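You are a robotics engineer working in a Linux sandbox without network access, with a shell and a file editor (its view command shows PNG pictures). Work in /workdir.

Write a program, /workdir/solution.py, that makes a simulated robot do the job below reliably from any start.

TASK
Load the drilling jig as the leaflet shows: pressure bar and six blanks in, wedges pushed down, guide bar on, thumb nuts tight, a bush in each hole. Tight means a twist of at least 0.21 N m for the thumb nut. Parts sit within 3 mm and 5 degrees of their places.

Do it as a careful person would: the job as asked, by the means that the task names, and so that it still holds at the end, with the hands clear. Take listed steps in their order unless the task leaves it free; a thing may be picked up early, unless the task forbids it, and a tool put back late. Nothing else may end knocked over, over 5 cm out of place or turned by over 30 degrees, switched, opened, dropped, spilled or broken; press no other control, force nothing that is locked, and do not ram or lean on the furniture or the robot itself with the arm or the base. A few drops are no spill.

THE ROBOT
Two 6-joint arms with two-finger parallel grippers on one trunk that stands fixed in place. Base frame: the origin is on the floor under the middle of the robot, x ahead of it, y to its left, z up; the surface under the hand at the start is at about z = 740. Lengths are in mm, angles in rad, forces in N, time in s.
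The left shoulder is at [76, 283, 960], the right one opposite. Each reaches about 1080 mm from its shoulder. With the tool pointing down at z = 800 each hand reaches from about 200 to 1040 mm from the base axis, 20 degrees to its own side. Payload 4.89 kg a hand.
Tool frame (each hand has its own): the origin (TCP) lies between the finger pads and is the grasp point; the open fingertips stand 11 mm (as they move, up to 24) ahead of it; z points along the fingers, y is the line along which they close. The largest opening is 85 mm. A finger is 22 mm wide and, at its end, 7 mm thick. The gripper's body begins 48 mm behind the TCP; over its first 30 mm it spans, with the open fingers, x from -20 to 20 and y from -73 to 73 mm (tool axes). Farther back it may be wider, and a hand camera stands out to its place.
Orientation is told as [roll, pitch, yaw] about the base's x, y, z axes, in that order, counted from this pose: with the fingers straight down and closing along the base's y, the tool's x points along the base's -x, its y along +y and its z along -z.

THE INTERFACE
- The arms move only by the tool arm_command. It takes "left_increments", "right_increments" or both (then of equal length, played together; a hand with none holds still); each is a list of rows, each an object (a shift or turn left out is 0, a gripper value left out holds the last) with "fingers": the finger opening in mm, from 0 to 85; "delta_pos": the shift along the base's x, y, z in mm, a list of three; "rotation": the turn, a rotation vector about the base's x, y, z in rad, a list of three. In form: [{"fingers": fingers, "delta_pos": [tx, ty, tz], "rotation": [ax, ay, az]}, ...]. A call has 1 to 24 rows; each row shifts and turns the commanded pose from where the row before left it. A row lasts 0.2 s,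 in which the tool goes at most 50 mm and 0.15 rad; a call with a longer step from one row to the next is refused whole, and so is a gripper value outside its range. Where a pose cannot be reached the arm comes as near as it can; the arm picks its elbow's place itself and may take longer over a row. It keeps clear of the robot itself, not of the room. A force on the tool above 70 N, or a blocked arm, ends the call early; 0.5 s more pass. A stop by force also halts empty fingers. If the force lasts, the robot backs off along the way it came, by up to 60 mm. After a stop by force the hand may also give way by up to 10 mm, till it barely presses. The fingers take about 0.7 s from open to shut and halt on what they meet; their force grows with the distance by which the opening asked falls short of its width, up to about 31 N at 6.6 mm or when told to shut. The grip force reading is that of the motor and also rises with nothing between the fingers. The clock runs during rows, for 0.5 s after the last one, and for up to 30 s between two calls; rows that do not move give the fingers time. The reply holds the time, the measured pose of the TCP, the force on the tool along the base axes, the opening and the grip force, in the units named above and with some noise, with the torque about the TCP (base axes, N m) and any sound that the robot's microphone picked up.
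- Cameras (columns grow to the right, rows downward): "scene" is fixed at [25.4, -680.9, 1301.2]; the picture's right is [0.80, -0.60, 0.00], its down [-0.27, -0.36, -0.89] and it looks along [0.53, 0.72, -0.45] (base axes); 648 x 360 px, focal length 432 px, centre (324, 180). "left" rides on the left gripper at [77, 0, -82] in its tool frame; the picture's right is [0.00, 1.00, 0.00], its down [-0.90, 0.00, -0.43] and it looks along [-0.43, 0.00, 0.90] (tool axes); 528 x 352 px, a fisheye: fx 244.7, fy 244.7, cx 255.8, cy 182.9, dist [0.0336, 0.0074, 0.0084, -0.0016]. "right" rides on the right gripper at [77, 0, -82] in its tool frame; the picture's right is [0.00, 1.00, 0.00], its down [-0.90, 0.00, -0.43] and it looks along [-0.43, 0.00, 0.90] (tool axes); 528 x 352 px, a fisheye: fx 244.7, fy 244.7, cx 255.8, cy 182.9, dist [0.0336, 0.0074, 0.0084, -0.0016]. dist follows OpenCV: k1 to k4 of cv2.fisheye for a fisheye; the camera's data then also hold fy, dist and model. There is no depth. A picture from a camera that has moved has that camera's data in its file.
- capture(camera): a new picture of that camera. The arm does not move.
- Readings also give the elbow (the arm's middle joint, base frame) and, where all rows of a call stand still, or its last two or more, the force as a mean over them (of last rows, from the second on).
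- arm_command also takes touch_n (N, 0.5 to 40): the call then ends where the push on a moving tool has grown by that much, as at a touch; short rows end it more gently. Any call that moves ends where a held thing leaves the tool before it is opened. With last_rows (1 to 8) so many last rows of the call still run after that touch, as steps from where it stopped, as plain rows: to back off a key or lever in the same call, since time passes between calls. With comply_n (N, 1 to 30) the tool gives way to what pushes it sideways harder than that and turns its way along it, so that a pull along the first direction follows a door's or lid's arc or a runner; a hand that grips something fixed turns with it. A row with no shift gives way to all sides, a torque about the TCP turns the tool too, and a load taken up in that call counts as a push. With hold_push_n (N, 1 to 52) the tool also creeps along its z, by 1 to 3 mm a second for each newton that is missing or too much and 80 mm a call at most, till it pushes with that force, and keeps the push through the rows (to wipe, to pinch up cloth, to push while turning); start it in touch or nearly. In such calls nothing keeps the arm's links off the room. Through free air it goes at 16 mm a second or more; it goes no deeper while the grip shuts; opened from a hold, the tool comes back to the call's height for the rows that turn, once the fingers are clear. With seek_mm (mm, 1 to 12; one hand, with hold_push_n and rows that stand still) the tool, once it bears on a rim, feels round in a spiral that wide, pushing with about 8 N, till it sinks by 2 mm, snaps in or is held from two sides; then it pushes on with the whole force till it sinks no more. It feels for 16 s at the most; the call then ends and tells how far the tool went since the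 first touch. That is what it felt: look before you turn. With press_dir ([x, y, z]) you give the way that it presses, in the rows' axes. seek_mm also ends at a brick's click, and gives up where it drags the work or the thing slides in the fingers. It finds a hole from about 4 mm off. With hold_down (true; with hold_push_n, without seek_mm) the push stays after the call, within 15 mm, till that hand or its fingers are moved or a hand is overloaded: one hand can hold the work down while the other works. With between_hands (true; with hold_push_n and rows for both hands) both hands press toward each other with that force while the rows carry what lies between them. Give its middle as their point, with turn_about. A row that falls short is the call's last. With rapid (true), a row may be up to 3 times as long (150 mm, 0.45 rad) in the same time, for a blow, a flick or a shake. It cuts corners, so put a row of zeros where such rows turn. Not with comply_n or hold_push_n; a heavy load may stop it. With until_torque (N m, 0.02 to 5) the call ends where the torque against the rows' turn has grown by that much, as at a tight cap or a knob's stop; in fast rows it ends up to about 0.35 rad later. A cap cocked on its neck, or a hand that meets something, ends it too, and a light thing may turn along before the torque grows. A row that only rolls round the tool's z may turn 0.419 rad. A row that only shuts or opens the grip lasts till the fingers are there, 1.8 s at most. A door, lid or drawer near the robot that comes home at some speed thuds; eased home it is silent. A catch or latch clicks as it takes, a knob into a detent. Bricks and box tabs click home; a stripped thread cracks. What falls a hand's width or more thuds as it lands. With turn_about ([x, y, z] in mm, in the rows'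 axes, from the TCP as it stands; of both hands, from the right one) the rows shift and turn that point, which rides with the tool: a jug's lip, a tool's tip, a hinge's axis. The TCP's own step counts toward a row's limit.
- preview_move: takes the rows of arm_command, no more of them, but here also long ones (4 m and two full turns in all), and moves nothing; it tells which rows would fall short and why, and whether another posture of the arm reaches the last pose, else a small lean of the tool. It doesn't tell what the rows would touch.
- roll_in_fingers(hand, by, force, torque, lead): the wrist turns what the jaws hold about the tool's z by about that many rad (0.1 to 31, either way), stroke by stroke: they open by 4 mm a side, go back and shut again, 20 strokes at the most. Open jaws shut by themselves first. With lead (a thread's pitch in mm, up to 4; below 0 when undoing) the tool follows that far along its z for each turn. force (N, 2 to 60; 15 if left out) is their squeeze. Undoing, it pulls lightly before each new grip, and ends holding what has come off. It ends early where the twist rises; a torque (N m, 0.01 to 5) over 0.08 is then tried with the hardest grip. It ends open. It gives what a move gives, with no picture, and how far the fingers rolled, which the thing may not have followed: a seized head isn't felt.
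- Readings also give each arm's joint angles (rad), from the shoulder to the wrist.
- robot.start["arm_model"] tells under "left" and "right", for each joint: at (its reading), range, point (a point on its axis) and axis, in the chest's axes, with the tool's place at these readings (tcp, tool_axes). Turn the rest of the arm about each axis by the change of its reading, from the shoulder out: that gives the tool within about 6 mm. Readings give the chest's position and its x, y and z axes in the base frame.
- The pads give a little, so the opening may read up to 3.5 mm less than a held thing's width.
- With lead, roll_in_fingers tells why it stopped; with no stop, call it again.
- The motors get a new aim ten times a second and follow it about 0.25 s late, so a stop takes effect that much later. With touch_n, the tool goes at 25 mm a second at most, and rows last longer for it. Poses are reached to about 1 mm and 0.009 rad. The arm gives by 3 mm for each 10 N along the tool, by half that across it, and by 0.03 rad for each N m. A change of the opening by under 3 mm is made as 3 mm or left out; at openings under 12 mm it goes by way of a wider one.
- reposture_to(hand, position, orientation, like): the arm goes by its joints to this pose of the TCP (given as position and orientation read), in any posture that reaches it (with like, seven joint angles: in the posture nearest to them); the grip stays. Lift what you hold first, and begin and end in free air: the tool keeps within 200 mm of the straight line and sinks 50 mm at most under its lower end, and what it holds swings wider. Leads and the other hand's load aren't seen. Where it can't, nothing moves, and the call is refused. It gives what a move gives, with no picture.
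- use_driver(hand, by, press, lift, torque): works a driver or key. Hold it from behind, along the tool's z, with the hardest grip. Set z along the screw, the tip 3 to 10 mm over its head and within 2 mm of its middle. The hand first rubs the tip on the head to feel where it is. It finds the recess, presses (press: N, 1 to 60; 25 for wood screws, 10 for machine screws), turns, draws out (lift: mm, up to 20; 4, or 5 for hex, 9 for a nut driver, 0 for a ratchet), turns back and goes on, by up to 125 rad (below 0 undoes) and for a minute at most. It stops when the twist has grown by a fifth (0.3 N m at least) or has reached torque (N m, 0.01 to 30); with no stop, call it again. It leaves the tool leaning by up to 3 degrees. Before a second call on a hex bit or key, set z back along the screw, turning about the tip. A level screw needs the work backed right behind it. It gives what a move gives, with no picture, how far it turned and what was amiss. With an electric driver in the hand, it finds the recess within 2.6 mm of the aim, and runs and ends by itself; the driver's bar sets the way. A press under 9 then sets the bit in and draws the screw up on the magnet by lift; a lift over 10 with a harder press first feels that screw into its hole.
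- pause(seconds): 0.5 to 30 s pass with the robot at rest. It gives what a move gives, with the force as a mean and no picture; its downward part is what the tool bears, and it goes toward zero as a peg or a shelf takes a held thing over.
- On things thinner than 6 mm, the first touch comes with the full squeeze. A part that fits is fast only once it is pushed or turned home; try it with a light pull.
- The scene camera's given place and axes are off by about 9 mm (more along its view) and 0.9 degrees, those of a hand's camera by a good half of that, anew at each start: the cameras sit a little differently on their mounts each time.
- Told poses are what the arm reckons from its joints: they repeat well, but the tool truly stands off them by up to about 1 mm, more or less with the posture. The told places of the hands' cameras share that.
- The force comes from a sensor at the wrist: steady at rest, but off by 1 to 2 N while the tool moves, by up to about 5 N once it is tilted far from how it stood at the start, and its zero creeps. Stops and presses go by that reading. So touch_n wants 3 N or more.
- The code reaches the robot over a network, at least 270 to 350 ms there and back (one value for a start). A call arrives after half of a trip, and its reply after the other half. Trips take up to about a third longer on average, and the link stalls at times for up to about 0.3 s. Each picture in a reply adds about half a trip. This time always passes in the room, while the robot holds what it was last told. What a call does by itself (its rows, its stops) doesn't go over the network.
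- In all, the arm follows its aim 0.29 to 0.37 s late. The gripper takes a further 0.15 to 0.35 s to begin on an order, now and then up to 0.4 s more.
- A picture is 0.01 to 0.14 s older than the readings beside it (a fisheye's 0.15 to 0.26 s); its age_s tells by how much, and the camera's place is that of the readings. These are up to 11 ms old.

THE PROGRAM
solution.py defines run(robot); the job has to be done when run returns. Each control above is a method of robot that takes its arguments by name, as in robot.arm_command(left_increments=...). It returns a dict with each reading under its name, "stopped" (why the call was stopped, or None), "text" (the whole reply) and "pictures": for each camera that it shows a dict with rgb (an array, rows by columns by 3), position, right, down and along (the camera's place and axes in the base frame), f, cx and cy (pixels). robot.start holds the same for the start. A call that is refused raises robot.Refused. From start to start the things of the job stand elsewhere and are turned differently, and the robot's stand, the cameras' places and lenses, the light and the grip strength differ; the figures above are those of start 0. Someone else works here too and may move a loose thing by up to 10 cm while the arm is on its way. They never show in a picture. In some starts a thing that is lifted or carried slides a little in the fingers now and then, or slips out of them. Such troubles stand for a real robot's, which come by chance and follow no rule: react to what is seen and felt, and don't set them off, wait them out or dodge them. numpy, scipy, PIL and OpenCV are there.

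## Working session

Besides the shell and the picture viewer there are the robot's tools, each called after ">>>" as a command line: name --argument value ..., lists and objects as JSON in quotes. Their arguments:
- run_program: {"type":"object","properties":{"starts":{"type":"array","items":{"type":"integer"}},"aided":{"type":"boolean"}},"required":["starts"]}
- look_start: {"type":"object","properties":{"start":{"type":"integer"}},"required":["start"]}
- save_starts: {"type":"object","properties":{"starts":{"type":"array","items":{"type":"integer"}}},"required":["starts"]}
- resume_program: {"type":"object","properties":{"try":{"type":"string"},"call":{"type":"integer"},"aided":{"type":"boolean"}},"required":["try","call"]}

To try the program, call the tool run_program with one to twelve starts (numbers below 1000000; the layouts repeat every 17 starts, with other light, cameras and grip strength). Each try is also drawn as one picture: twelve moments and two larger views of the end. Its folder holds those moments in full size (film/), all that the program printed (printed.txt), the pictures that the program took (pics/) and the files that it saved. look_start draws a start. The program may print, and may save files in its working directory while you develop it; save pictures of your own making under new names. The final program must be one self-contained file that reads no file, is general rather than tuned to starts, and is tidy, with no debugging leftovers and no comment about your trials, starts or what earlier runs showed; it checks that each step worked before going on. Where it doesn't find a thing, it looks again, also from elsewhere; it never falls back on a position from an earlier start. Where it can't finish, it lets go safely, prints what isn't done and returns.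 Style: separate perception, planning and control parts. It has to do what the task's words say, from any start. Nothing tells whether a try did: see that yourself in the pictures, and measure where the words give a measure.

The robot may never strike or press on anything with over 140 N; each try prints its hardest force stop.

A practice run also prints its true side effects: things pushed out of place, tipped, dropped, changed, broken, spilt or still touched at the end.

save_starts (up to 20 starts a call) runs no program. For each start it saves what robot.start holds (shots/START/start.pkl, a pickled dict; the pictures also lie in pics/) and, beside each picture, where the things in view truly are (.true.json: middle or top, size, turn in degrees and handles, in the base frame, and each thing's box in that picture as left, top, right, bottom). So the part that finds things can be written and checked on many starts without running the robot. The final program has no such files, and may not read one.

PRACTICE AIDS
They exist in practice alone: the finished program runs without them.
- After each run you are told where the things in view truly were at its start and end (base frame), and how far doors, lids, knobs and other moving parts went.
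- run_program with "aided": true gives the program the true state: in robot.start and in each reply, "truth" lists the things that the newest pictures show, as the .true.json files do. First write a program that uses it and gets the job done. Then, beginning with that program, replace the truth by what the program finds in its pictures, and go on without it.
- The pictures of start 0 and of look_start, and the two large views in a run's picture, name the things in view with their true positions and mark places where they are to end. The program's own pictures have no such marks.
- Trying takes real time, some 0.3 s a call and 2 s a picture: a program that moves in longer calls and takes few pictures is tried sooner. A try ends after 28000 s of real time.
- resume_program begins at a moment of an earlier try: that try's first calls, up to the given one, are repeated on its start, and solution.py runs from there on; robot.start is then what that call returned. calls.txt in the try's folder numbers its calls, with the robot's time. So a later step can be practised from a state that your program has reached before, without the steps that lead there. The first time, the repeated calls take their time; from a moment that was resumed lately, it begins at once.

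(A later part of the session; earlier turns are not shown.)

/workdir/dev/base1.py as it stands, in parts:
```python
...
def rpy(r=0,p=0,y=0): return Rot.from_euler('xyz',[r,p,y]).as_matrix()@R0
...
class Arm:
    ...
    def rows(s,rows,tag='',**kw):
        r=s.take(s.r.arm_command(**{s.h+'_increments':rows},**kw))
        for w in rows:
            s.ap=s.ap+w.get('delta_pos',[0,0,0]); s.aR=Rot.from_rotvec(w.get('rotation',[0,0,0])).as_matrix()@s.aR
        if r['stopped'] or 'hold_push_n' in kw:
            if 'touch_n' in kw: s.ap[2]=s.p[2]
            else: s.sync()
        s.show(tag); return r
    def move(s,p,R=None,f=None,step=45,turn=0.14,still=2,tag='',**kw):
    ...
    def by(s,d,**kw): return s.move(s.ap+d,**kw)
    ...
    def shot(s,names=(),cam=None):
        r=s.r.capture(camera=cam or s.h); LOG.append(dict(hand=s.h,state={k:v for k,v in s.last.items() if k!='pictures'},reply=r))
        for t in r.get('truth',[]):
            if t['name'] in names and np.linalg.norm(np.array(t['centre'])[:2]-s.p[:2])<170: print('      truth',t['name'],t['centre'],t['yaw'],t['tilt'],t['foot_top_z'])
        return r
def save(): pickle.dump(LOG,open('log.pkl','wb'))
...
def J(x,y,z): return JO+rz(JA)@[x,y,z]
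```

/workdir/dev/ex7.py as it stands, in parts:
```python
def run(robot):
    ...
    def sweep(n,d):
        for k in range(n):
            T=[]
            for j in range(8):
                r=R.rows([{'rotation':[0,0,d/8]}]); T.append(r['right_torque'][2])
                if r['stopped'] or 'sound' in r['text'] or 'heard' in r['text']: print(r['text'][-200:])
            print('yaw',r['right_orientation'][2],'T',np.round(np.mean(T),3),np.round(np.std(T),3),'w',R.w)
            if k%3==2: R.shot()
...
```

```bash
cd /workdir; cut -c1-200 runs/014_start0/printed.txt | head -24; tail -2 runs/014_start0/calls.txt
```

```text
525s right  p [ 637.7 -115.1 1048.8] err [-0.3 -0.3  0.2] o [-0.002, 0.002, 0.673] F [-0.4, -0.5, 0.9] T [0.08, -0.05, 0.0] w 44.9 0.1  []
527s right  p [ 856.8 -242.4 1049.9] err [-0.2 -0.4 -0.1] o [0.002, 0.004, 1.508] F [-0.9, -0.7, 1.6] T [0.11, -0.12, 0.01] w 44.9 0.0  []
530s right  p [ 857.5 -242.1  829.7] err [ 0.5 -0.1 -0.3] o [0.002, 0.004, 1.508] F [-0.6, 0.4, 1.8] T [-0.04, -0.1, 0.03] w 44.9 0.1  []
534s right  p [ 857.3 -242.2  768.5] err [ 0.3 -0.2 -0.3] o [0.002, 0.004, 1.508] F [-0.6, -0.3, 1.3] T [0.06, -0.09, 0.03] w 44.9 0.2  []
537s right grip 0 p [ 857.4 -242.2  768.6] err [ 0.4 -0.2 -0.2] o [0.002, 0.004, 1.508] F [-0.6, 0.3, 1.2] T [-0.03, -0.1, 0.02] w 29.7 30.2  []
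540s right  p [ 857.5 -242.  1048.7] err [ 0.5 -0.  -0.1] o [0.002, 0.004, 1.508] F [-0.7, -0.2, 0.5] T [0.03, -0.12, 0.0] w 29.7 30.6  []
544s right  p [ 637.6  154.2 1039.9] err [-0.6 -0.2 -0.1] o [0.004, 0.002, 0.002] F [-0.2, -0.5, 0.8] T [0.09, -0.03, 0.02] w 29.7 30.4  []
546s right  p [637.7 154.  944. ] err [-0.5 -0.4  0.2] o [0.004, 0.002, 0.004] F [-0.6, 0.2, 1.2] T [-0.01, -0.08, 0.03] w 29.7 31.1  []
549s right down p [637.6 154.9 932.6] err [-0.6  0.5  0. ] o [0.002, 0.002, 0.004] F [-2.8, 1.2, 2.0] T [0.17, 0.01, 0.01] w 29.7 30.7 stopped in row 6 (right hand): the force on the tool changed by a
615s right roll p [637.8 154.6 928.9] err [0. 0. 0.] o [0.011, 0.0, -2.08] F [-0.9, 0.6, 1.4] T [-0.05, -0.14, 0.02] w 44.4 0.0  ['fingers rolled: 17.802', 'strokes: 7']
683s right roll p [637.8 154.4 926.5] err [0. 0. 0.] o [0.01, 0.002, -2.072] F [0.1, -0.7, 0.8] T [0.13, 0.01, 0.01] w 44.9 0.1  ['fingers rolled: 15.708', 'strokes: 6']
721s right roll p [638.1 155.4 924.5] err [0. 0. 0.] o [-0.012, -0.011, 0.461] F [0.1, 0.1, 1.5] T [0.0, 0.01, 0.0] w 44.4 0.2 the twist at the wrist rose to the torque asked for ['fingers rolled: 4.4
723s right  p [ 638.1  155.2 1004.6] err [ 0.  -0.2  0.1] o [-0.012, -0.011, 0.461] F [-0.5, 0.1, 1.2] T [0.01, -0.06, -0.01] w 44.4 0.1  []
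728s right  p [ 489.6 -316.9 1000.6] err [0.6 0.1 0.6] o [-0.002, -0.002, -1.571] F [-0.5, 0.1, 0.9] T [0.01, -0.06, 0.0] w 30.4 0.2  []
730s right  p [ 489.4 -317.7  830.1] err [ 0.4 -0.7  0.1] o [-0.002, -0.002, -1.571] F [-0.8, -0.1, 1.3] T [0.04, -0.12, 0.01] w 30.4 0.0  []
732s right  p [ 489.8 -317.7  781.7] err [ 0.8 -0.7  0.7] o [-0.002, -0.002, -1.571] F [0.2, 0.0, 1.7] T [0.02, 0.02, 0.0] w 30.4 0.0  []
734s right grip 0 p [ 489.7 -317.7  781.8] err [ 0.7 -0.7  0.8] o [-0.002, -0.002, -1.571] F [0.1, -0.2, 1.8] T [0.05, -0.03, 0.0] w 18.0 31.0  []
736s right  p [ 489.6 -317.6  831.6] err [ 0.6 -0.6  0.6] o [-0.002, -0.002, -1.571] F [-1.0, -0.9, 1.0] T [0.14, -0.15, -0.02] w 18.0 30.5  []
739s right  p [ 489.5 -317.5 1001.8] err [ 0.5 -0.5  0.8] o [-0.002, -0.002, -1.571] F [0.0, -0.5, 0.3] T [0.08, 0.01, -0.01] w 18.0 31.1  []
742s right  p [ 638.3    2.1 1000.1] err [ 0.1 -0.2  0.1] o [-0.002, -0.002, -1.571] F [-0.1, -0.7, 1.6] T [0.12, -0.03, 0.0] w 18.0 31.2  []
744s right  p [638.3   2.2 943.8] err [ 0.1 -0.1  0.4] o [-0.002, -0.002, -1.571] F [-0.3, 0.6, 1.3] T [-0.05, -0.05, 0.01] w 18.0 30.6  []
small steps
746s right (0.3, 0) p [638.3   2.2 943.8] err [-0.2 -0.1  0.4] o [-0.002, -0.002, -1.571] F [-0.6, 0.3, 1.5] T [-0.01, -0.09, 0.01] w 18.0 30.4  []
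747s right (0.3, 0) p [639.3   1.4 943.7] err [ 0.5 -0.9  0.3] o [-0.002, -0.002, -1.571] F [-0.8, 0.2, 0.8] T [-0.02, -0.12, 0.0] w 18.0 30.7  []
245 770.8 s arm_command
246 772.2 s arm_command
```

```bash
cd /workdir; cat > dev/ex11.py <<'EOF'
def run(robot):
    r=robot.arm_command(left_increments=[{'delta_pos':[0,0,0]}]); robot.start=r
    R=Arm(robot,'right');L=Arm(robot,'left')
    R.show=lambda *a:None
    Y=rpy(0,0,-np.pi/2); c=J(17,0,0)[:2]
    R.aR=R.R.copy()
    def rep(t): print(t,'p',R.p-[*c,938.2],'F',R.F,'o',R.last['right_orientation'],'w',R.w,(R.last['stopped'] or '')[18:60])
    offs=[(0,0),(.6,0),(-.6,0),(0,.6),(0,-.6),(1.2,0),(-1.2,0),(0,1.2),(0,-1.2),(2,0),(-2,0),(0,2),(0,-2),(0,0)]
    for o in offs:
        print('--',o)
        R.move([*(c+o),960],Y); R.move([*(c+o),943],Y); rep('above'); R.shot()
        R.move([*(c+o),920],step=3,touch_n=6,still=0); rep('touch')
        R.by([0,0,0]); rep('rest ')
    R.move([*c,960],Y); R.shot()
    save()
EOF
cat dev/base1.py dev/ex11.py > solution.py
```

```text
(no output)
```

>>> resume_program --try "014_start0" --call 225

```text
start 0: the program ran to its end; ended at 849 s after 73 calls; force stops 0; side effects: dj bush2 is still touched; picture: runs/015_start0/film.png
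truly, at the start (base frame, mm): pressure bar middle [468.0, 87.0, 765.0], turned 129.0 degrees; guide bar middle [622.0, -196.0, 748.0], turned -4.0 degrees; slat blank middle [474.0, 284.0, 806.0], turned -88.0 degrees; slat blank middle [522.0, 286.0, 806.0], turned -88.0 degrees; slat blank middle [570.0, 288.0, 806.0], turned -88.0 degrees; slat blank middle [618.0, 290.0, 806.0], turned -88.0 degrees; slat blank middle [572.0, 232.0, 806.0], turned -88.0 degrees; slat blank middle [620.0, 234.0, 806.0], turned -88.0 degrees; clamping wedge middle [476.0, 228.0, 786.0], turned -88.0 degrees; clamping wedge middle [524.0, 230.0, 786.0], turned -88.0 degrees; drill bush middle [439.0, -156.0, 753.0], turned 138.0 degrees; drill bush middle [489.0, -317.0, 753.0], turned -161.0 degrees; drill bush middle [448.0, -48.0, 753.0], turned -61.0 degrees; drill bush middle [471.0, -99.0, 753.0], turned -25.0 degrees; drill bush middle [722.0, 66.0, 753.0], turned -86.0 degrees; drill bush middle [762.0, -309.0, 753.0], turned -112.0 degrees
truly, at the end (base frame, mm): pressure bar middle [617.0, 20.0, 785.0], turned 90.0 degrees; guide bar middle [638.0, 19.0, 888.0], turned -90.0 degrees; slat blank middle [638.0, -65.0, 820.0], turned -90.0 degrees; slat blank middle [638.0, -31.0, 820.0], turned -90.0 degrees; slat blank middle [638.0, 3.0, 820.0], turned -90.0 degrees; slat blank middle [638.0, 37.0, 820.0], turned -90.0 degrees; slat blank middle [638.0, 105.0, 820.0], turned -90.0 degrees; slat blank middle [638.0, 71.0, 820.0], turned -90.0 degrees; clamping wedge middle [603.0, -31.0, 806.0], turned -90.0 degrees; clamping wedge middle [603.0, 71.0, 806.0], turned -90.0 degrees; drill bush middle [439.0, -156.0, 753.0], turned 138.0 degrees; drill bush middle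 [638.0, 2.0, 934.0], turned -168.0 degrees; drill bush middle [448.0, -48.0, 753.0], turned -61.0 degrees; drill bush middle [471.0, -99.0, 753.0], turned -25.0 degrees; drill bush middle [722.0, 66.0, 753.0], turned -86.0 degrees; drill bush middle [762.0, -309.0, 753.0], turned -112.0 degrees
  4.6] F [-0.3  0.2  1.4] o [0.0, -0.002, -1.57] w 17.6 
touch p [ 0.6 -0.2 -6. ] F [-0.1  0.8 -1.9] o [0.0, -0.002, -1.57] w 17.6 right hand): the force on the tool changed
rest  p [ 0.7 -0.3 -6. ] F [-0.7  0.9 -3.5] o [0.0, -0.002, -1.57] w 17.6 
-- (-1.2, 0)
above p [-1.9 -0.4  6.4] F [0.5 0.1 0.3] o [0.0, -0.002, -1.57] w 17.6 
touch p [-0.4 -0.4 -5.7] F [ 2.  -0.8 -0.3] o [0.004, -0.004, -1.571] w 17.6 right hand): the force on the tool changed
rest  p [-0.4 -0.4 -5.7] F [ 2.1 -1.  -0.6] o [0.004, -0.004, -1.571] w 17.6 
-- (0, 1.2)
above p [-0.5  0.6  6.1] F [-0.4 -0.4  0.9] o [0.0, -0.002, -1.571] w 17.6 
touch p [-0.2 -0.1 -4.4] F [-0.5 -0.1  1.7] o [0.002, -0.004, -1.571] w 17.6 right hand): the force on the tool changed
rest  p [-0.2 -0.1 -4.4] F [-0.8  0.3  0.8] o [0.0, -0.004, -1.571] w 17.6 
-- (0, -1.2)
above p [ 0.  -1.8  5.3] F [-0.2  0.3  1. ] o [0.0, -0.002, -1.571] w 17.6 
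touch p [-0.1 -0.9 -5.1] F [-0.9  0.9  0.9] o [0.0, -0.002, -1.571] w 17.6 right hand): the force on the tool changed
rest  p [-0.3 -1.  -5.1] F [0.9 2.8 0.2] o [0.003, 0.0, -1.571] w 17.6 
-- (2, 0)
above p [ 1.5 -0.7  5.3] F [-0.3 -0.1  1.4] o [0.0, -0.002, -1.57] w 17.6 
touch p [ 0.8 -0.2 -5. ] F [-3.4  1.6 -2.5] o [-0.004, 0.0, -1.571] w 17.6 right hand): the force on the tool changed
rest  p [ 0.8 -0.2 -5. ] F [-2.5  1.7 -2.8] o [-0.004, 0.0, -1.571] w 17.6 
-- (-2, 0)
above p [-2.5 -0.5  6.8] F [-0.3 -0.2  0.6] o [0.0, -0.002, -1.571] w 17.6 
touch p [-2.4 -0.6 -0.9] F [ 0.2 -0.7  2.1] o [0.0, -0.002, -1.571] w 17.6 right hand): the force on the tool changed
rest  p [-2.5 -0.6 -0.9] F [ 0.5 -0.6  1.2] o [0.0, -0.002, -1.571] w 17.6 
-- (0, 2)
above p [-0.8  1.4  4.2] F [-0.3 -0.5  1.3] o [0.0, -0.002, -1.571] w 17.6 
touch p [-0.8  1.5 -1. ] F [-0.8 -0.4  2.6] o [0.0, -0.002, -1.571] w 17.6 right hand): the force on the tool changed
rest  p [-0.9  1.5 -1. ] F [-0.6 -0.4  1.3] o [0.0, -0.002, -1.571] w 17.6 
-- (0, -2)
above p [-0.8 -2.9  4.9] F [-0.7  0.2  1.5] o [0.0, -0.002, -1.571] w 17.6 
touch p [-0.7 -2.6 -1.1] F [-0.3  0.2  1.9] o [0.0, -0.003, -1.571] w 17.6 right hand): the force on the tool changed
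rest  p [-0.7 -2.6 -1.1] F [-0.3  0.   1.3] o [0.0, -0.002, -1.571] w 17.6 
-- (0, 0)
above p [-0.6 -0.6  4.8] F [-0.1 -0.6  1. ] o [0.0, -0.002, -1.571] w 17.6 
touch p [ 0.  -0.5 -5.7] F [ 0.8  1.1 -0.9] o [0.002, -0.002, -1.571] w 17.6 right hand): the force on the tool changed
rest  p [ 0.  -0.5 -5.7] F [ 0.5  0.9 -2.1] o [0.002, -0.002, -1.571] w 17.6
```

```bash
cd /workdir; cut -c1-200 runs/015_start0/printed.txt | grep -v rest; sed -n '222,228p' runs/014_start0/calls.txt
```

```text
-- (0, 0)
above p [-0.4 -0.6  4.8] F [-0.2 -0.3  0.8] o [0.0, -0.002, -1.57] w 17.6 
touch p [-0.1 -0.5 -5.2] F [ 1.2  0.3 -1. ] o [0.002, -0.002, -1.57] w 17.6 right hand): the force on the tool changed
-- (0.6, 0)
above p [ 0.1 -0.6  6.3] F [-0.2 -0.1  1.5] o [0.0, -0.002, -1.57] w 17.6 
touch p [ 0.4 -0.2 -5.8] F [ 0.   1.1 -1.7] o [0.002, -0.002, -1.57] w 17.6 right hand): the force on the tool changed
-- (-0.6, 0)
above p [-1.2 -0.6  6.3] F [-0.4 -0.3  1. ] o [0.0, -0.002, -1.57] w 17.6 
touch p [-0.3 -0.5 -5.6] F [0.6 0.9 0. ] o [0.002, -0.002, -1.57] w 17.6 right hand): the force on the tool changed
-- (0, 0.6)
above p [-0.7  0.5  6.3] F [0.3 0.5 1. ] o [0.0, -0.002, -1.57] w 17.6 
touch p [-0.4 -0.  -4.7] F [0.2 0.  1.6] o [0.002, -0.004, -1.57] w 17.6 right hand): the force on the tool changed
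-- (0, -0.6)
above p [-0.9 -1.3  5.1] F [-0.4  0.1  0.5] o [0.0, -0.002, -1.57] w 17.6 
touch p [-0.1 -0.8 -4.3] F [-0.2 -0.6  1.3] o [0.002, -0.002, -1.57] w 17.6 right hand): the force on the tool changed
-- (1.2, 0)
above p [ 0.4 -0.5  4.6] F [-0.3  0.2  1.4] o [0.0, -0.002, -1.57] w 17.6 
touch p [ 0.6 -0.2 -6. ] F [-0.1  0.8 -1.9] o [0.0, -0.002, -1.57] w 17.6 right hand): the force on the tool changed
-- (-1.2, 0)
above p [-1.9 -0.4  6.4] F [0.5 0.1 0.3] o [0.0, -0.002, -1.57] w 17.6 
touch p [-0.4 -0.4 -5.7] F [ 2.  -0.8 -0.3] o [0.004, -0.004, -1.571] w 17.6 right hand): the force on the tool changed
-- (0, 1.2)
above p [-0.5  0.6  6.1] F [-0.4 -0.4  0.9] o [0.0, -0.002, -1.571] w 17.6 
touch p [-0.2 -0.1 -4.4] F [-0.5 -0.1  1.7] o [0.002, -0.004, -1.571] w 17.6 right hand): the force on the tool changed
-- (0, -1.2)
above p [ 0.  -1.8  5.3] F [-0.2  0.3  1. ] o [0.0, -0.002, -1.571] w 17.6 
touch p [-0.1 -0.9 -5.1] F [-0.9  0.9  0.9] o [0.0, -0.002, -1.571] w 17.6 right hand): the force on the tool changed
-- (2, 0)
above p [ 1.5 -0.7  5.3] F [-0.3 -0.1  1.4] o [0.0, -0.002, -1.57] w 17.6 
touch p [ 0.8 -0.2 -5. ] F [-3.4  1.6 -2.5] o [-0.004, 0.0, -1.571] w 17.6 right hand): the force on the tool changed
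-- (-2, 0)
above p [-2.5 -0.5  6.8] F [-0.3 -0.2  0.6] o [0.0, -0.002, -1.571] w 17.6 
touch p [-2.4 -0.6 -0.9] F [ 0.2 -0.7  2.1] o [0.0, -0.002, -1.571] w 17.6 right hand): the force on the tool changed
-- (0, 2)
above p [-0.8  1.4  4.2] F [-0.3 -0.5  1.3] o [0.0, -0.002, -1.571] w 17.6 
touch p [-0.8  1.5 -1. ] F [-0.8 -0.4  2.6] o [0.0, -0.002, -1.571] w 17.6 right hand): the force on the tool changed
-- (0, -2)
above p [-0.8 -2.9  4.9] F [-0.7  0.2  1.5] o [0.0, -0.002, -1.571] w 17.6 
touch p [-0.7 -2.6 -1.1] F [-0.3  0.2  1.9] o [0.0, -0.003, -1.571] w 17.6 right hand): the force on the tool changed
-- (0, 0)
above p [-0.6 -0.6  4.8] F [-0.1 -0.6  1. ] o [0.0, -0.002, -1.571] w 17.6 
touch p [ 0.  -0.5 -5.7] F [ 0.8  1.1 -0.9] o [0.002, -0.002, -1.571] w 17.6 right hand): the force on the tool changed
222 736.8 s capture
223 739.2 s arm_command
224 742.1 s arm_command
225 744.1 s arm_command
226 744.5 s capture
227 746.0 s arm_command
228 747.4 s arm_command
```

```bash
cd /workdir; cat > dev/ex11.py <<'EOF'
def run(robot):
    r=robot.arm_command(left_increments=[{'delta_pos':[0,0,0]}]); robot.start=r
    R=Arm(robot,'right');L=Arm(robot,'left')
    R.show=lambda *a:None
    c=J(17,0,0)[:2]+[0.2,0.1]
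    def rep(t): print(t,'p',R.p-[*c,938.2],'F',R.F,'T',R.last['right_torque'],'o',R.last['right_orientation'],'w',R.w,(R.last['stopped'] or '')[18:40])
    for a in range(0,50,5):
        Y=rpy(0,0,-np.pi/2+np.radians(a))
        R.move([*(c),950],Y); R.move([*(c),943],Y)
        R.move([*(c),920],step=3,touch_n=6,still=0); rep(f'yaw {a}')
        R.by([0,0,15],step=5)
    Y=rpy(0,0,-np.pi/2)
    R.move([*(c),950],Y); R.move([*(c),943],Y); R.shot()
    R.move([*(c),920],step=3,touch_n=6,still=0); rep('touch')
    for k in range(26):
        R.by([0,0,-1.2],still=1); rep('push')
        if R.F[2]>26: break
    R.shot()
    save()
EOF
cat dev/base1.py dev/ex11.py > solution.py
```

```text
(no output)
```

>>> resume_program --try "014_start0" --call 225

```text
start 0: the program ran to its end; ended at 860 s after 68 calls; force stops 0; side effects: dj bar is still touched; dj bush2 is still touched; picture: runs/016_start0/film.png
truly, at the start (base frame, mm): pressure bar middle [468.0, 87.0, 765.0], turned 129.0 degrees; guide bar middle [622.0, -196.0, 748.0], turned -4.0 degrees; slat blank middle [474.0, 284.0, 806.0], turned -88.0 degrees; slat blank middle [522.0, 286.0, 806.0], turned -88.0 degrees; slat blank middle [570.0, 288.0, 806.0], turned -88.0 degrees; slat blank middle [618.0, 290.0, 806.0], turned -88.0 degrees; slat blank middle [572.0, 232.0, 806.0], turned -88.0 degrees; slat blank middle [620.0, 234.0, 806.0], turned -88.0 degrees; clamping wedge middle [476.0, 228.0, 786.0], turned -88.0 degrees; clamping wedge middle [524.0, 230.0, 786.0], turned -88.0 degrees; drill bush middle [439.0, -156.0, 753.0], turned 138.0 degrees; drill bush middle [489.0, -317.0, 753.0], turned -161.0 degrees; drill bush middle [448.0, -48.0, 753.0],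 turned -61.0 degrees; drill bush middle [471.0, -99.0, 753.0], turned -25.0 degrees; drill bush middle [722.0, 66.0, 753.0], turned -86.0 degrees; drill bush middle [762.0, -309.0, 753.0], turned -112.0 degrees
truly, at the end (base frame, mm): pressure bar middle [617.0, 20.0, 785.0], turned 90.0 degrees; guide bar middle [638.0, 19.0, 888.0], turned -90.0 degrees; slat blank middle [638.0, -65.0, 820.0], turned -90.0 degrees; slat blank middle [638.0, -31.0, 820.0], turned -90.0 degrees; slat blank middle [638.0, 3.0, 820.0], turned -90.0 degrees; slat blank middle [638.0, 37.0, 820.0], turned -90.0 degrees; slat blank middle [638.0, 105.0, 820.0], turned -90.0 degrees; slat blank middle [638.0, 71.0, 820.0], turned -90.0 degrees; clamping wedge middle [603.0, -31.0, 806.0], turned -90.0 degrees; clamping wedge middle [603.0, 71.0, 806.0], turned -90.0 degrees; drill bush middle [439.0, -156.0, 753.0], turned 138.0 degrees; drill bush middle [639.0, 3.0, 900.0], turned -168.0 degrees; drill bush middle [448.0, -48.0, 753.0], turned -61.0 degrees; drill bush middle [471.0, -99.0, 753.0], turned -25.0 degrees; drill bush middle [722.0, 66.0, 753.0], turned -86.0 degrees; drill bush middle [762.0, -309.0, 753.0], turned -112.0 degrees
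-0.2 -16.1] F [ 0.4 -0.4  2.6] T [0.09, -0.09, 0.01] o [-0.002, -0.003, -0.874] w 17.6 right hand): the force
yaw 45 p [ -0.   -0.4 -15.9] F [ 1.7 -1.6  5.2] T [0.02, -0.07, 0.01] o [-0.002, -0.005, -0.788] w 17.6 
touch p [-0.3 -0.7 -4.5] F [-0.8 -0.3  1.6] T [0.02, -0.16, 0.0] o [-0.002, 0.003, -1.569] w 17.6 right hand): the force
push p [-0.3 -0.7 -4.5] F [-1.  -0.6  4. ] T [0.04, -0.15, -0.01] o [-0.002, 0.003, -1.569] w 17.6 
push p [-0.3 -0.7 -4.5] F [-1.3 -0.2  6. ] T [-0.03, -0.12, 0.01] o [-0.002, 0.003, -1.569] w 17.6 
push p [-0.3 -0.7 -4.6] F [-2.  -0.6  7.9] T [-0.01, -0.16, 0.01] o [-0.002, 0.003, -1.569] w 17.6 
push p [-0.2 -0.4 -6.1] F [-1.5 -1.2  8.2] T [0.06, -0.12, 0.01] o [0.0, 0.003, -1.569] w 17.6 
push p [-0.2 -0.4 -6.2] F [-1.9 -1.6 10.2] T [0.07, -0.07, 0.0] o [0.0, 0.003, -1.569] w 17.6 
push p [-0.2 -0.4 -6.2] F [-2.4 -1.6 12.2] T [0.05, -0.07, 0.02] o [0.0, 0.003, -1.569] w 17.6 
push p [-0.2 -0.4 -6.2] F [-2.7 -1.7 14.3] T [-0.01, -0.04, 0.0] o [0.0, 0.003, -1.569] w 17.6 
push p [ 0.2 -0.6 -7.1] F [-2.5 -1.9 14.8] T [0.05, -0.06, 0.0] o [0.0, 0.003, -1.569] w 17.6 
push p [ 0.2 -0.5 -8.3] F [-1.1 -2.9 16. ] T [-0.06, -0.09, 0.02] o [0.004, 0.002, -1.569] w 17.6 
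push p [ 0.1 -0.5 -8.3] F [-1.2 -3.7 18. ] T [0.01, -0.08, 0.01] o [0.004, 0.002, -1.569] w 17.6 
push p [ 0.1 -0.5 -8.4] F [-1.6 -3.7 19.8] T [-0.03, -0.09, 0.01] o [0.004, 0.002, -1.569] w 17.6 
push p [ 0.1 -0.4 -8.4] F [-1.6 -3.7 21.5] T [-0.06, -0.02, 0.0] o [0.004, 0.002, -1.569] w 17.6 
push p [ 0.3 -0.4 -9.6] F [ 0.  -1.2 21.1] T [-0.08, 0.0, 0.0] o [0.005, 0.005, -1.569] w 17.6 
push p [  0.1  -0.5 -10.1] F [-0.4 -2.1 23.2] T [0.02, 0.02, 0.01] o [0.005, 0.005, -1.569] w 17.6 
push p [  0.1  -0.2 -11.7] F [-1.6 -3.7 21.9] T [0.04, 0.04, 0.01] o [0.004, 0.005, -1.569] w 17.6 
push p [  0.3  -0.4 -12.4] F [-2.5 -1.1 22.4] T [0.1, 0.02, 0.02] o [0.003, 0.007, -1.567] w 17.6 
push p [  0.2  -0.4 -13.4] F [-2.8 -1.2 23.3] T [0.1, 0.03, 0.02] o [0.003, 0.007, -1.567] w 17.6 
push p [  0.3  -0.2 -14.6] F [-2.7 -1.1 23.5] T [0.06, 0.06, 0.02] o [0.003, 0.007, -1.567] w 17.6 
push p [  0.1  -0.2 -15.6] F [-2.8 -0.9 24.1] T [0.05, 0.05, 0.01] o [0.003, 0.007, -1.567] w 17.6 
push p [  0.3  -0.1 -16.9] F [-2.4 -1.6 24.2] T [0.14, 0.08, 0.01] o [0.003, 0.007, -1.567] w 17.6 
push p [  0.3  -0.1 -17.3] F [-2.7 -1.9 25.2] T [0.15, 0.09, 0.0] o [0.003, 0.007, -1.567] w 17.6 
push p [  0.4  -0.1 -17.3] F [-3.1 -1.9 27.7] T [0.1, 0.14, 0.01] o [0.003, 0.007, -1.567] w 17.6
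```

```bash
cd /workdir; cut -c1-200 runs/016_start0/printed.txt | head -16
```

```text
yaw 0 p [-0.2 -0.3 -5.1] F [ 0.8 -0.1  0. ] T [0.14, -0.1, 0.01] o [0.002, -0.002, -1.57] w 17.6 right hand): the force
yaw 5 p [ 0.1 -0.2 -6.2] F [ 1.   0.8 -1.9] T [-0.02, -0.15, 0.01] o [0.002, -0.002, -1.487] w 17.6 right hand): the force
yaw 10 p [-0.2 -0.7 -5.1] F [ 0.2  0.8 -0.4] T [0.01, -0.17, 0.01] o [0.002, -0.002, -1.398] w 17.6 right hand): the force
yaw 15 p [ -0.1  -0.5 -15.7] F [-0.9 -0.3  4.5] T [-0.01, 0.01, 0.01] o [0.002, -0.001, -1.306] w 17.6 
yaw 20 p [ -0.   -0.4 -15.6] F [-1.1 -1.   4.6] T [0.11, -0.04, 0.01] o [0.0, -0.002, -1.222] w 17.6 
yaw 25 p [ -0.1  -0.3 -15.9] F [-0.9 -0.9  4.8] T [0.08, -0.01, 0.01] o [0.0, -0.002, -1.14] w 17.6 
yaw 30 p [ -0.   -0.3 -16. ] F [-1.8 -0.5  5.2] T [0.0, -0.13, 0.01] o [-0.001, -0.003, -1.049] w 17.6 
yaw 35 p [  0.2  -0.5 -15.9] F [0.5 0.8 6.2] T [0.06, -0.08, 0.01] o [0.002, -0.004, -0.958] w 17.6 
yaw 40 p [  0.2  -0.2 -16.1] F [ 0.4 -0.4  2.6] T [0.09, -0.09, 0.01] o [-0.002, -0.003, -0.874] w 17.6 right hand): the force
yaw 45 p [ -0.   -0.4 -15.9] F [ 1.7 -1.6  5.2] T [0.02, -0.07, 0.01] o [-0.002, -0.005, -0.788] w 17.6 
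touch p [-0.3 -0.7 -4.5] F [-0.8 -0.3  1.6] T [0.02, -0.16, 0.0] o [-0.002, 0.003, -1.569] w 17.6 right hand): the force
push p [-0.3 -0.7 -4.5] F [-1.  -0.6  4. ] T [0.04, -0.15, -0.01] o [-0.002, 0.003, -1.569] w 17.6 
push p [-0.3 -0.7 -4.5] F [-1.3 -0.2  6. ] T [-0.03, -0.12, 0.01] o [-0.002, 0.003, -1.569] w 17.6 
push p [-0.3 -0.7 -4.6] F [-2.  -0.6  7.9] T [-0.01, -0.16, 0.01] o [-0.002, 0.003, -1.569] w 17.6 
push p [-0.2 -0.4 -6.1] F [-1.5 -1.2  8.2] T [0.06, -0.12, 0.01] o [0.0, 0.003, -1.569] w 17.6 
push p [-0.2 -0.4 -6.2] F [-1.9 -1.6 10.2] T [0.07, -0.07, 0.0] o [0.0, 0.003, -1.569] w 17.6 
```

```bash
cd /workdir; cat > dev/ex11.py <<'EOF'
def run(robot):
    r=robot.arm_command(left_increments=[{'delta_pos':[0,0,0]}]); robot.start=r
    R=Arm(robot,'right');L=Arm(robot,'left')
    R.show=lambda *a:None
    c=J(17,0,0)[:2]+[0.2,0.1]
    def rep(t): print(t,'p',R.p-[*c,938.2],'F',R.F,'o',R.last['right_orientation'],(R.last['stopped'] or '')[18:40])
    out=[]
    for a in range(-60,125,5):
        Y=rpy(0,0,-np.pi/2+np.radians(a))
        R.move([*(c),943],Y,still=0)
        R.move([*(c),925],step=3,touch_n=6,still=0); out.append((a,round(938.2-R.p[2],1)))
        R.move([*c,943],step=5,still=0)
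    print(out)
    for sgn in(1,-1):
        Y=rpy(0,0,-np.pi/2)
        R.move([*(c),950],Y); R.move([*(c),943],Y); R.shot(['drill bush'])
        R.move([*(c),920],step=3,touch_n=6,still=0); rep('touch')
        for k in range(3):
            R.rows([{'rotation':[0,0,0.05*sgn]}]*6,hold_push_n=5); rep('twist')
        R.by([0,0,20],step=5)
    R.shot(['drill bush'])
    save()
EOF
cat dev/base1.py dev/ex11.py > solution.py
```

```text
(no output)
```

>>> resume_program --try "014_start0" --call 225 --aided true

```text
start 0: the program ran to its end; ended at 963 s after 129 calls; force stops 0; side effects: dj bush2 is still touched; picture: runs/017_start0/film.png
truly, at the start (base frame, mm): pressure bar middle [468.0, 87.0, 765.0], turned 129.0 degrees; guide bar middle [622.0, -196.0, 748.0], turned -4.0 degrees; slat blank middle [474.0, 284.0, 806.0], turned -88.0 degrees; slat blank middle [522.0, 286.0, 806.0], turned -88.0 degrees; slat blank middle [570.0, 288.0, 806.0], turned -88.0 degrees; slat blank middle [618.0, 290.0, 806.0], turned -88.0 degrees; slat blank middle [572.0, 232.0, 806.0], turned -88.0 degrees; slat blank middle [620.0, 234.0, 806.0], turned -88.0 degrees; clamping wedge middle [476.0, 228.0, 786.0], turned -88.0 degrees; clamping wedge middle [524.0, 230.0, 786.0], turned -88.0 degrees; drill bush middle [439.0, -156.0, 753.0], turned 138.0 degrees; drill bush middle [489.0, -317.0, 753.0], turned -161.0 degrees; drill bush middle [448.0, -48.0, 753.0], turned -61.0 degrees; drill bush middle [471.0, -99.0, 753.0], turned -25.0 degrees; drill bush middle [722.0, 66.0, 753.0], turned -86.0 degrees; drill bush middle [762.0, -309.0, 753.0], turned -112.0 degrees
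truly, at the end (base frame, mm): pressure bar middle [617.0, 20.0, 785.0], turned 90.0 degrees; guide bar middle [638.0, 19.0, 888.0], turned -90.0 degrees; slat blank middle [638.0, -65.0, 820.0], turned -90.0 degrees; slat blank middle [638.0, -31.0, 820.0], turned -90.0 degrees; slat blank middle [638.0, 3.0, 820.0], turned -90.0 degrees; slat blank middle [638.0, 37.0, 820.0], turned -90.0 degrees; slat blank middle [638.0, 105.0, 820.0], turned -90.0 degrees; slat blank middle [638.0, 71.0, 820.0], turned -90.0 degrees; clamping wedge middle [603.0, -31.0, 806.0], turned -90.0 degrees; clamping wedge middle [603.0, 71.0, 806.0], turned -90.0 degrees; drill bush middle [439.0, -156.0, 753.0], turned 138.0 degrees; drill bush middle [638.0, 2.0, 919.0], turned 140.0 degrees; drill bush middle [448.0, -48.0, 753.0], turned -61.0 degrees; drill bush middle [471.0, -99.0, 753.0], turned -25.0 degrees; drill bush middle [722.0, 66.0, 753.0], turned -86.0 degrees; drill bush middle [762.0, -309.0, 753.0], turned -112.0 degrees
[(-60, np.float64(13.4)), (-55, np.float64(13.5)), (-50, np.float64(13.3)), (-45, np.float64(13.6)), (-40, np.float64(14.0)), (-35, np.float64(6.0)), (-30, np.float64(5.3)), (-25, np.float64(5.1)), (-20, np.float64(5.2)), (-15, np.float64(5.2)), (-10, np.float64(5.1)), (-5, np.float64(5.0)), (0, np.float64(5.3)), (5, np.float64(5.1)), (10, np.float64(5.0)), (15, np.float64(13.0)), (20, np.float64(12.9)), (25, np.float64(12.7)), (30, np.float64(12.3)), (35, np.float64(12.1)), (40, np.float64(12.1)), (45, np.float64(12.0)), (50, np.float64(12.1)), (55, np.float64(6.2)), (60, np.float64(5.7)), (65, np.float64(5.8)), (70, np.float64(5.7)), (75, np.float64(5.3)), (80, np.float64(5.3)), (85, np.float64(6.1)), (90, np.float64(5.9)), (95, np.float64(5.1)),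 (100, np.float64(5.5)), (105, np.float64(12.1)), (110, np.float64(11.9)), (115, np.float64(11.6)), (120, np.float64(12.0))]
      truth drill bush [638.0, 2.0, 916.0] -168.0 2 [903.0, 930.0]
      truth drill bush [722.0, 66.0, 753.0] -86.0 0 [740.0, 766.0]
touch p [-0.2 -0.3 -6. ] F [-0.1  0.3 -1. ] o [-0.002, -0.004, -1.567] right hand): the force
twist p [-0.4 -0.3 -8.2] F [-0.6  0.   2.2] o [0.004, -0.002, -1.271] 
twist p [ -0.3  -0.3 -12.5] F [-0.5  0.3  1.3] o [0.0, -0.004, -0.971] 
twist p [ -0.1  -0.3 -15.4] F [-0.1  1.5  5.3] o [0.0, -0.003, -0.672] 
      truth drill bush [638.0, 3.0, 912.0] -168.0 2 [899.0, 926.0]
      truth drill bush [722.0, 66.0, 753.0] -86.0 0 [740.0, 766.0]
touch p [ 0.1  0.2 -6.1] F [ 1.   0.4 -3.2] o [0.0, 0.003, -1.567] right hand): the force
twist p [-0.4 -0.8 -6.8] F [-0.7  0.1  4.2] o [0.002, 0.004, -1.868] 
twist p [-0.3 -0.5 -7.2] F [-0.5  0.3  4.8] o [-0.005, 0.007, -2.164] 
twist p [ -0.5  -0.8 -11.5] F [-0.5  0.3  1.5] o [-0.007, 0.003, -2.472] 
      truth drill bush [638.0, 2.0, 919.0] 140.0 2 [906.0, 932.0]
      truth drill bush [722.0, 66.0, 753.0] -86.0 0 [740.0, 766.0]
```

```bash
cd /workdir; head -1 runs/017_start0/printed.txt | sed 's/np.float64//g'
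```

```text
[(-60, (13.4)), (-55, (13.5)), (-50, (13.3)), (-45, (13.6)), (-40, (14.0)), (-35, (6.0)), (-30, (5.3)), (-25, (5.1)), (-20, (5.2)), (-15, (5.2)), (-10, (5.1)), (-5, (5.0)), (0, (5.3)), (5, (5.1)), (10, (5.0)), (15, (13.0)), (20, (12.9)), (25, (12.7)), (30, (12.3)), (35, (12.1)), (40, (12.1)), (45, (12.0)), (50, (12.1)), (55, (6.2)), (60, (5.7)), (65, (5.8)), (70, (5.7)), (75, (5.3)), (80, (5.3)), (85, (6.1)), (90, (5.9)), (95, (5.1)), (100, (5.5)), (105, (12.1)), (110, (11.9)), (115, (11.6)), (120, (12.0))]
```

```bash
cd /workdir; cat > dev/ex12.py <<'EOF'
import numpy as np, pickle
from scipy.spatial.transform import Rotation as Rot
def run(robot):
    p={h:np.array(robot.start[h+'_position'],float) for h in('left','right')}
    o={h:np.array(robot.start[h+'_orientation'],float) for h in p}
    log=[dict(state={k:v for k,v in robot.start.items() if k!='pictures'},reply=dict(pictures=robot.start['pictures'],truth=robot.start.get('truth')))]
    for r,l in (((500,-150),(500,350)),((500,-400),(500,120)),((700,-400),(680,120)),((680,-150),(680,350))):
        g={'right':np.array([*r,1060.]),'left':np.array([*l,1060.])}
        n=int(max(np.linalg.norm(g[h]-p[h]) for h in p)/45)+1
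        rows={h+'_increments':[{'delta_pos':((g[h]-p[h])/n).tolist(),'rotation':(-o[h]/n).tolist(),'fingers':85}]*n+[{}]*2 for h in p}
        s=robot.arm_command(**rows); p=g; o={h:np.zeros(3) for h in p}
        if s['stopped']: print(s['stopped'])
        for h in p: log.append(dict(state=s,reply=robot.capture(camera=h)))
    pickle.dump(log,open('log.pkl','wb'))
EOF
cp dev/ex12.py solution.py
```

```text
(no output)
```

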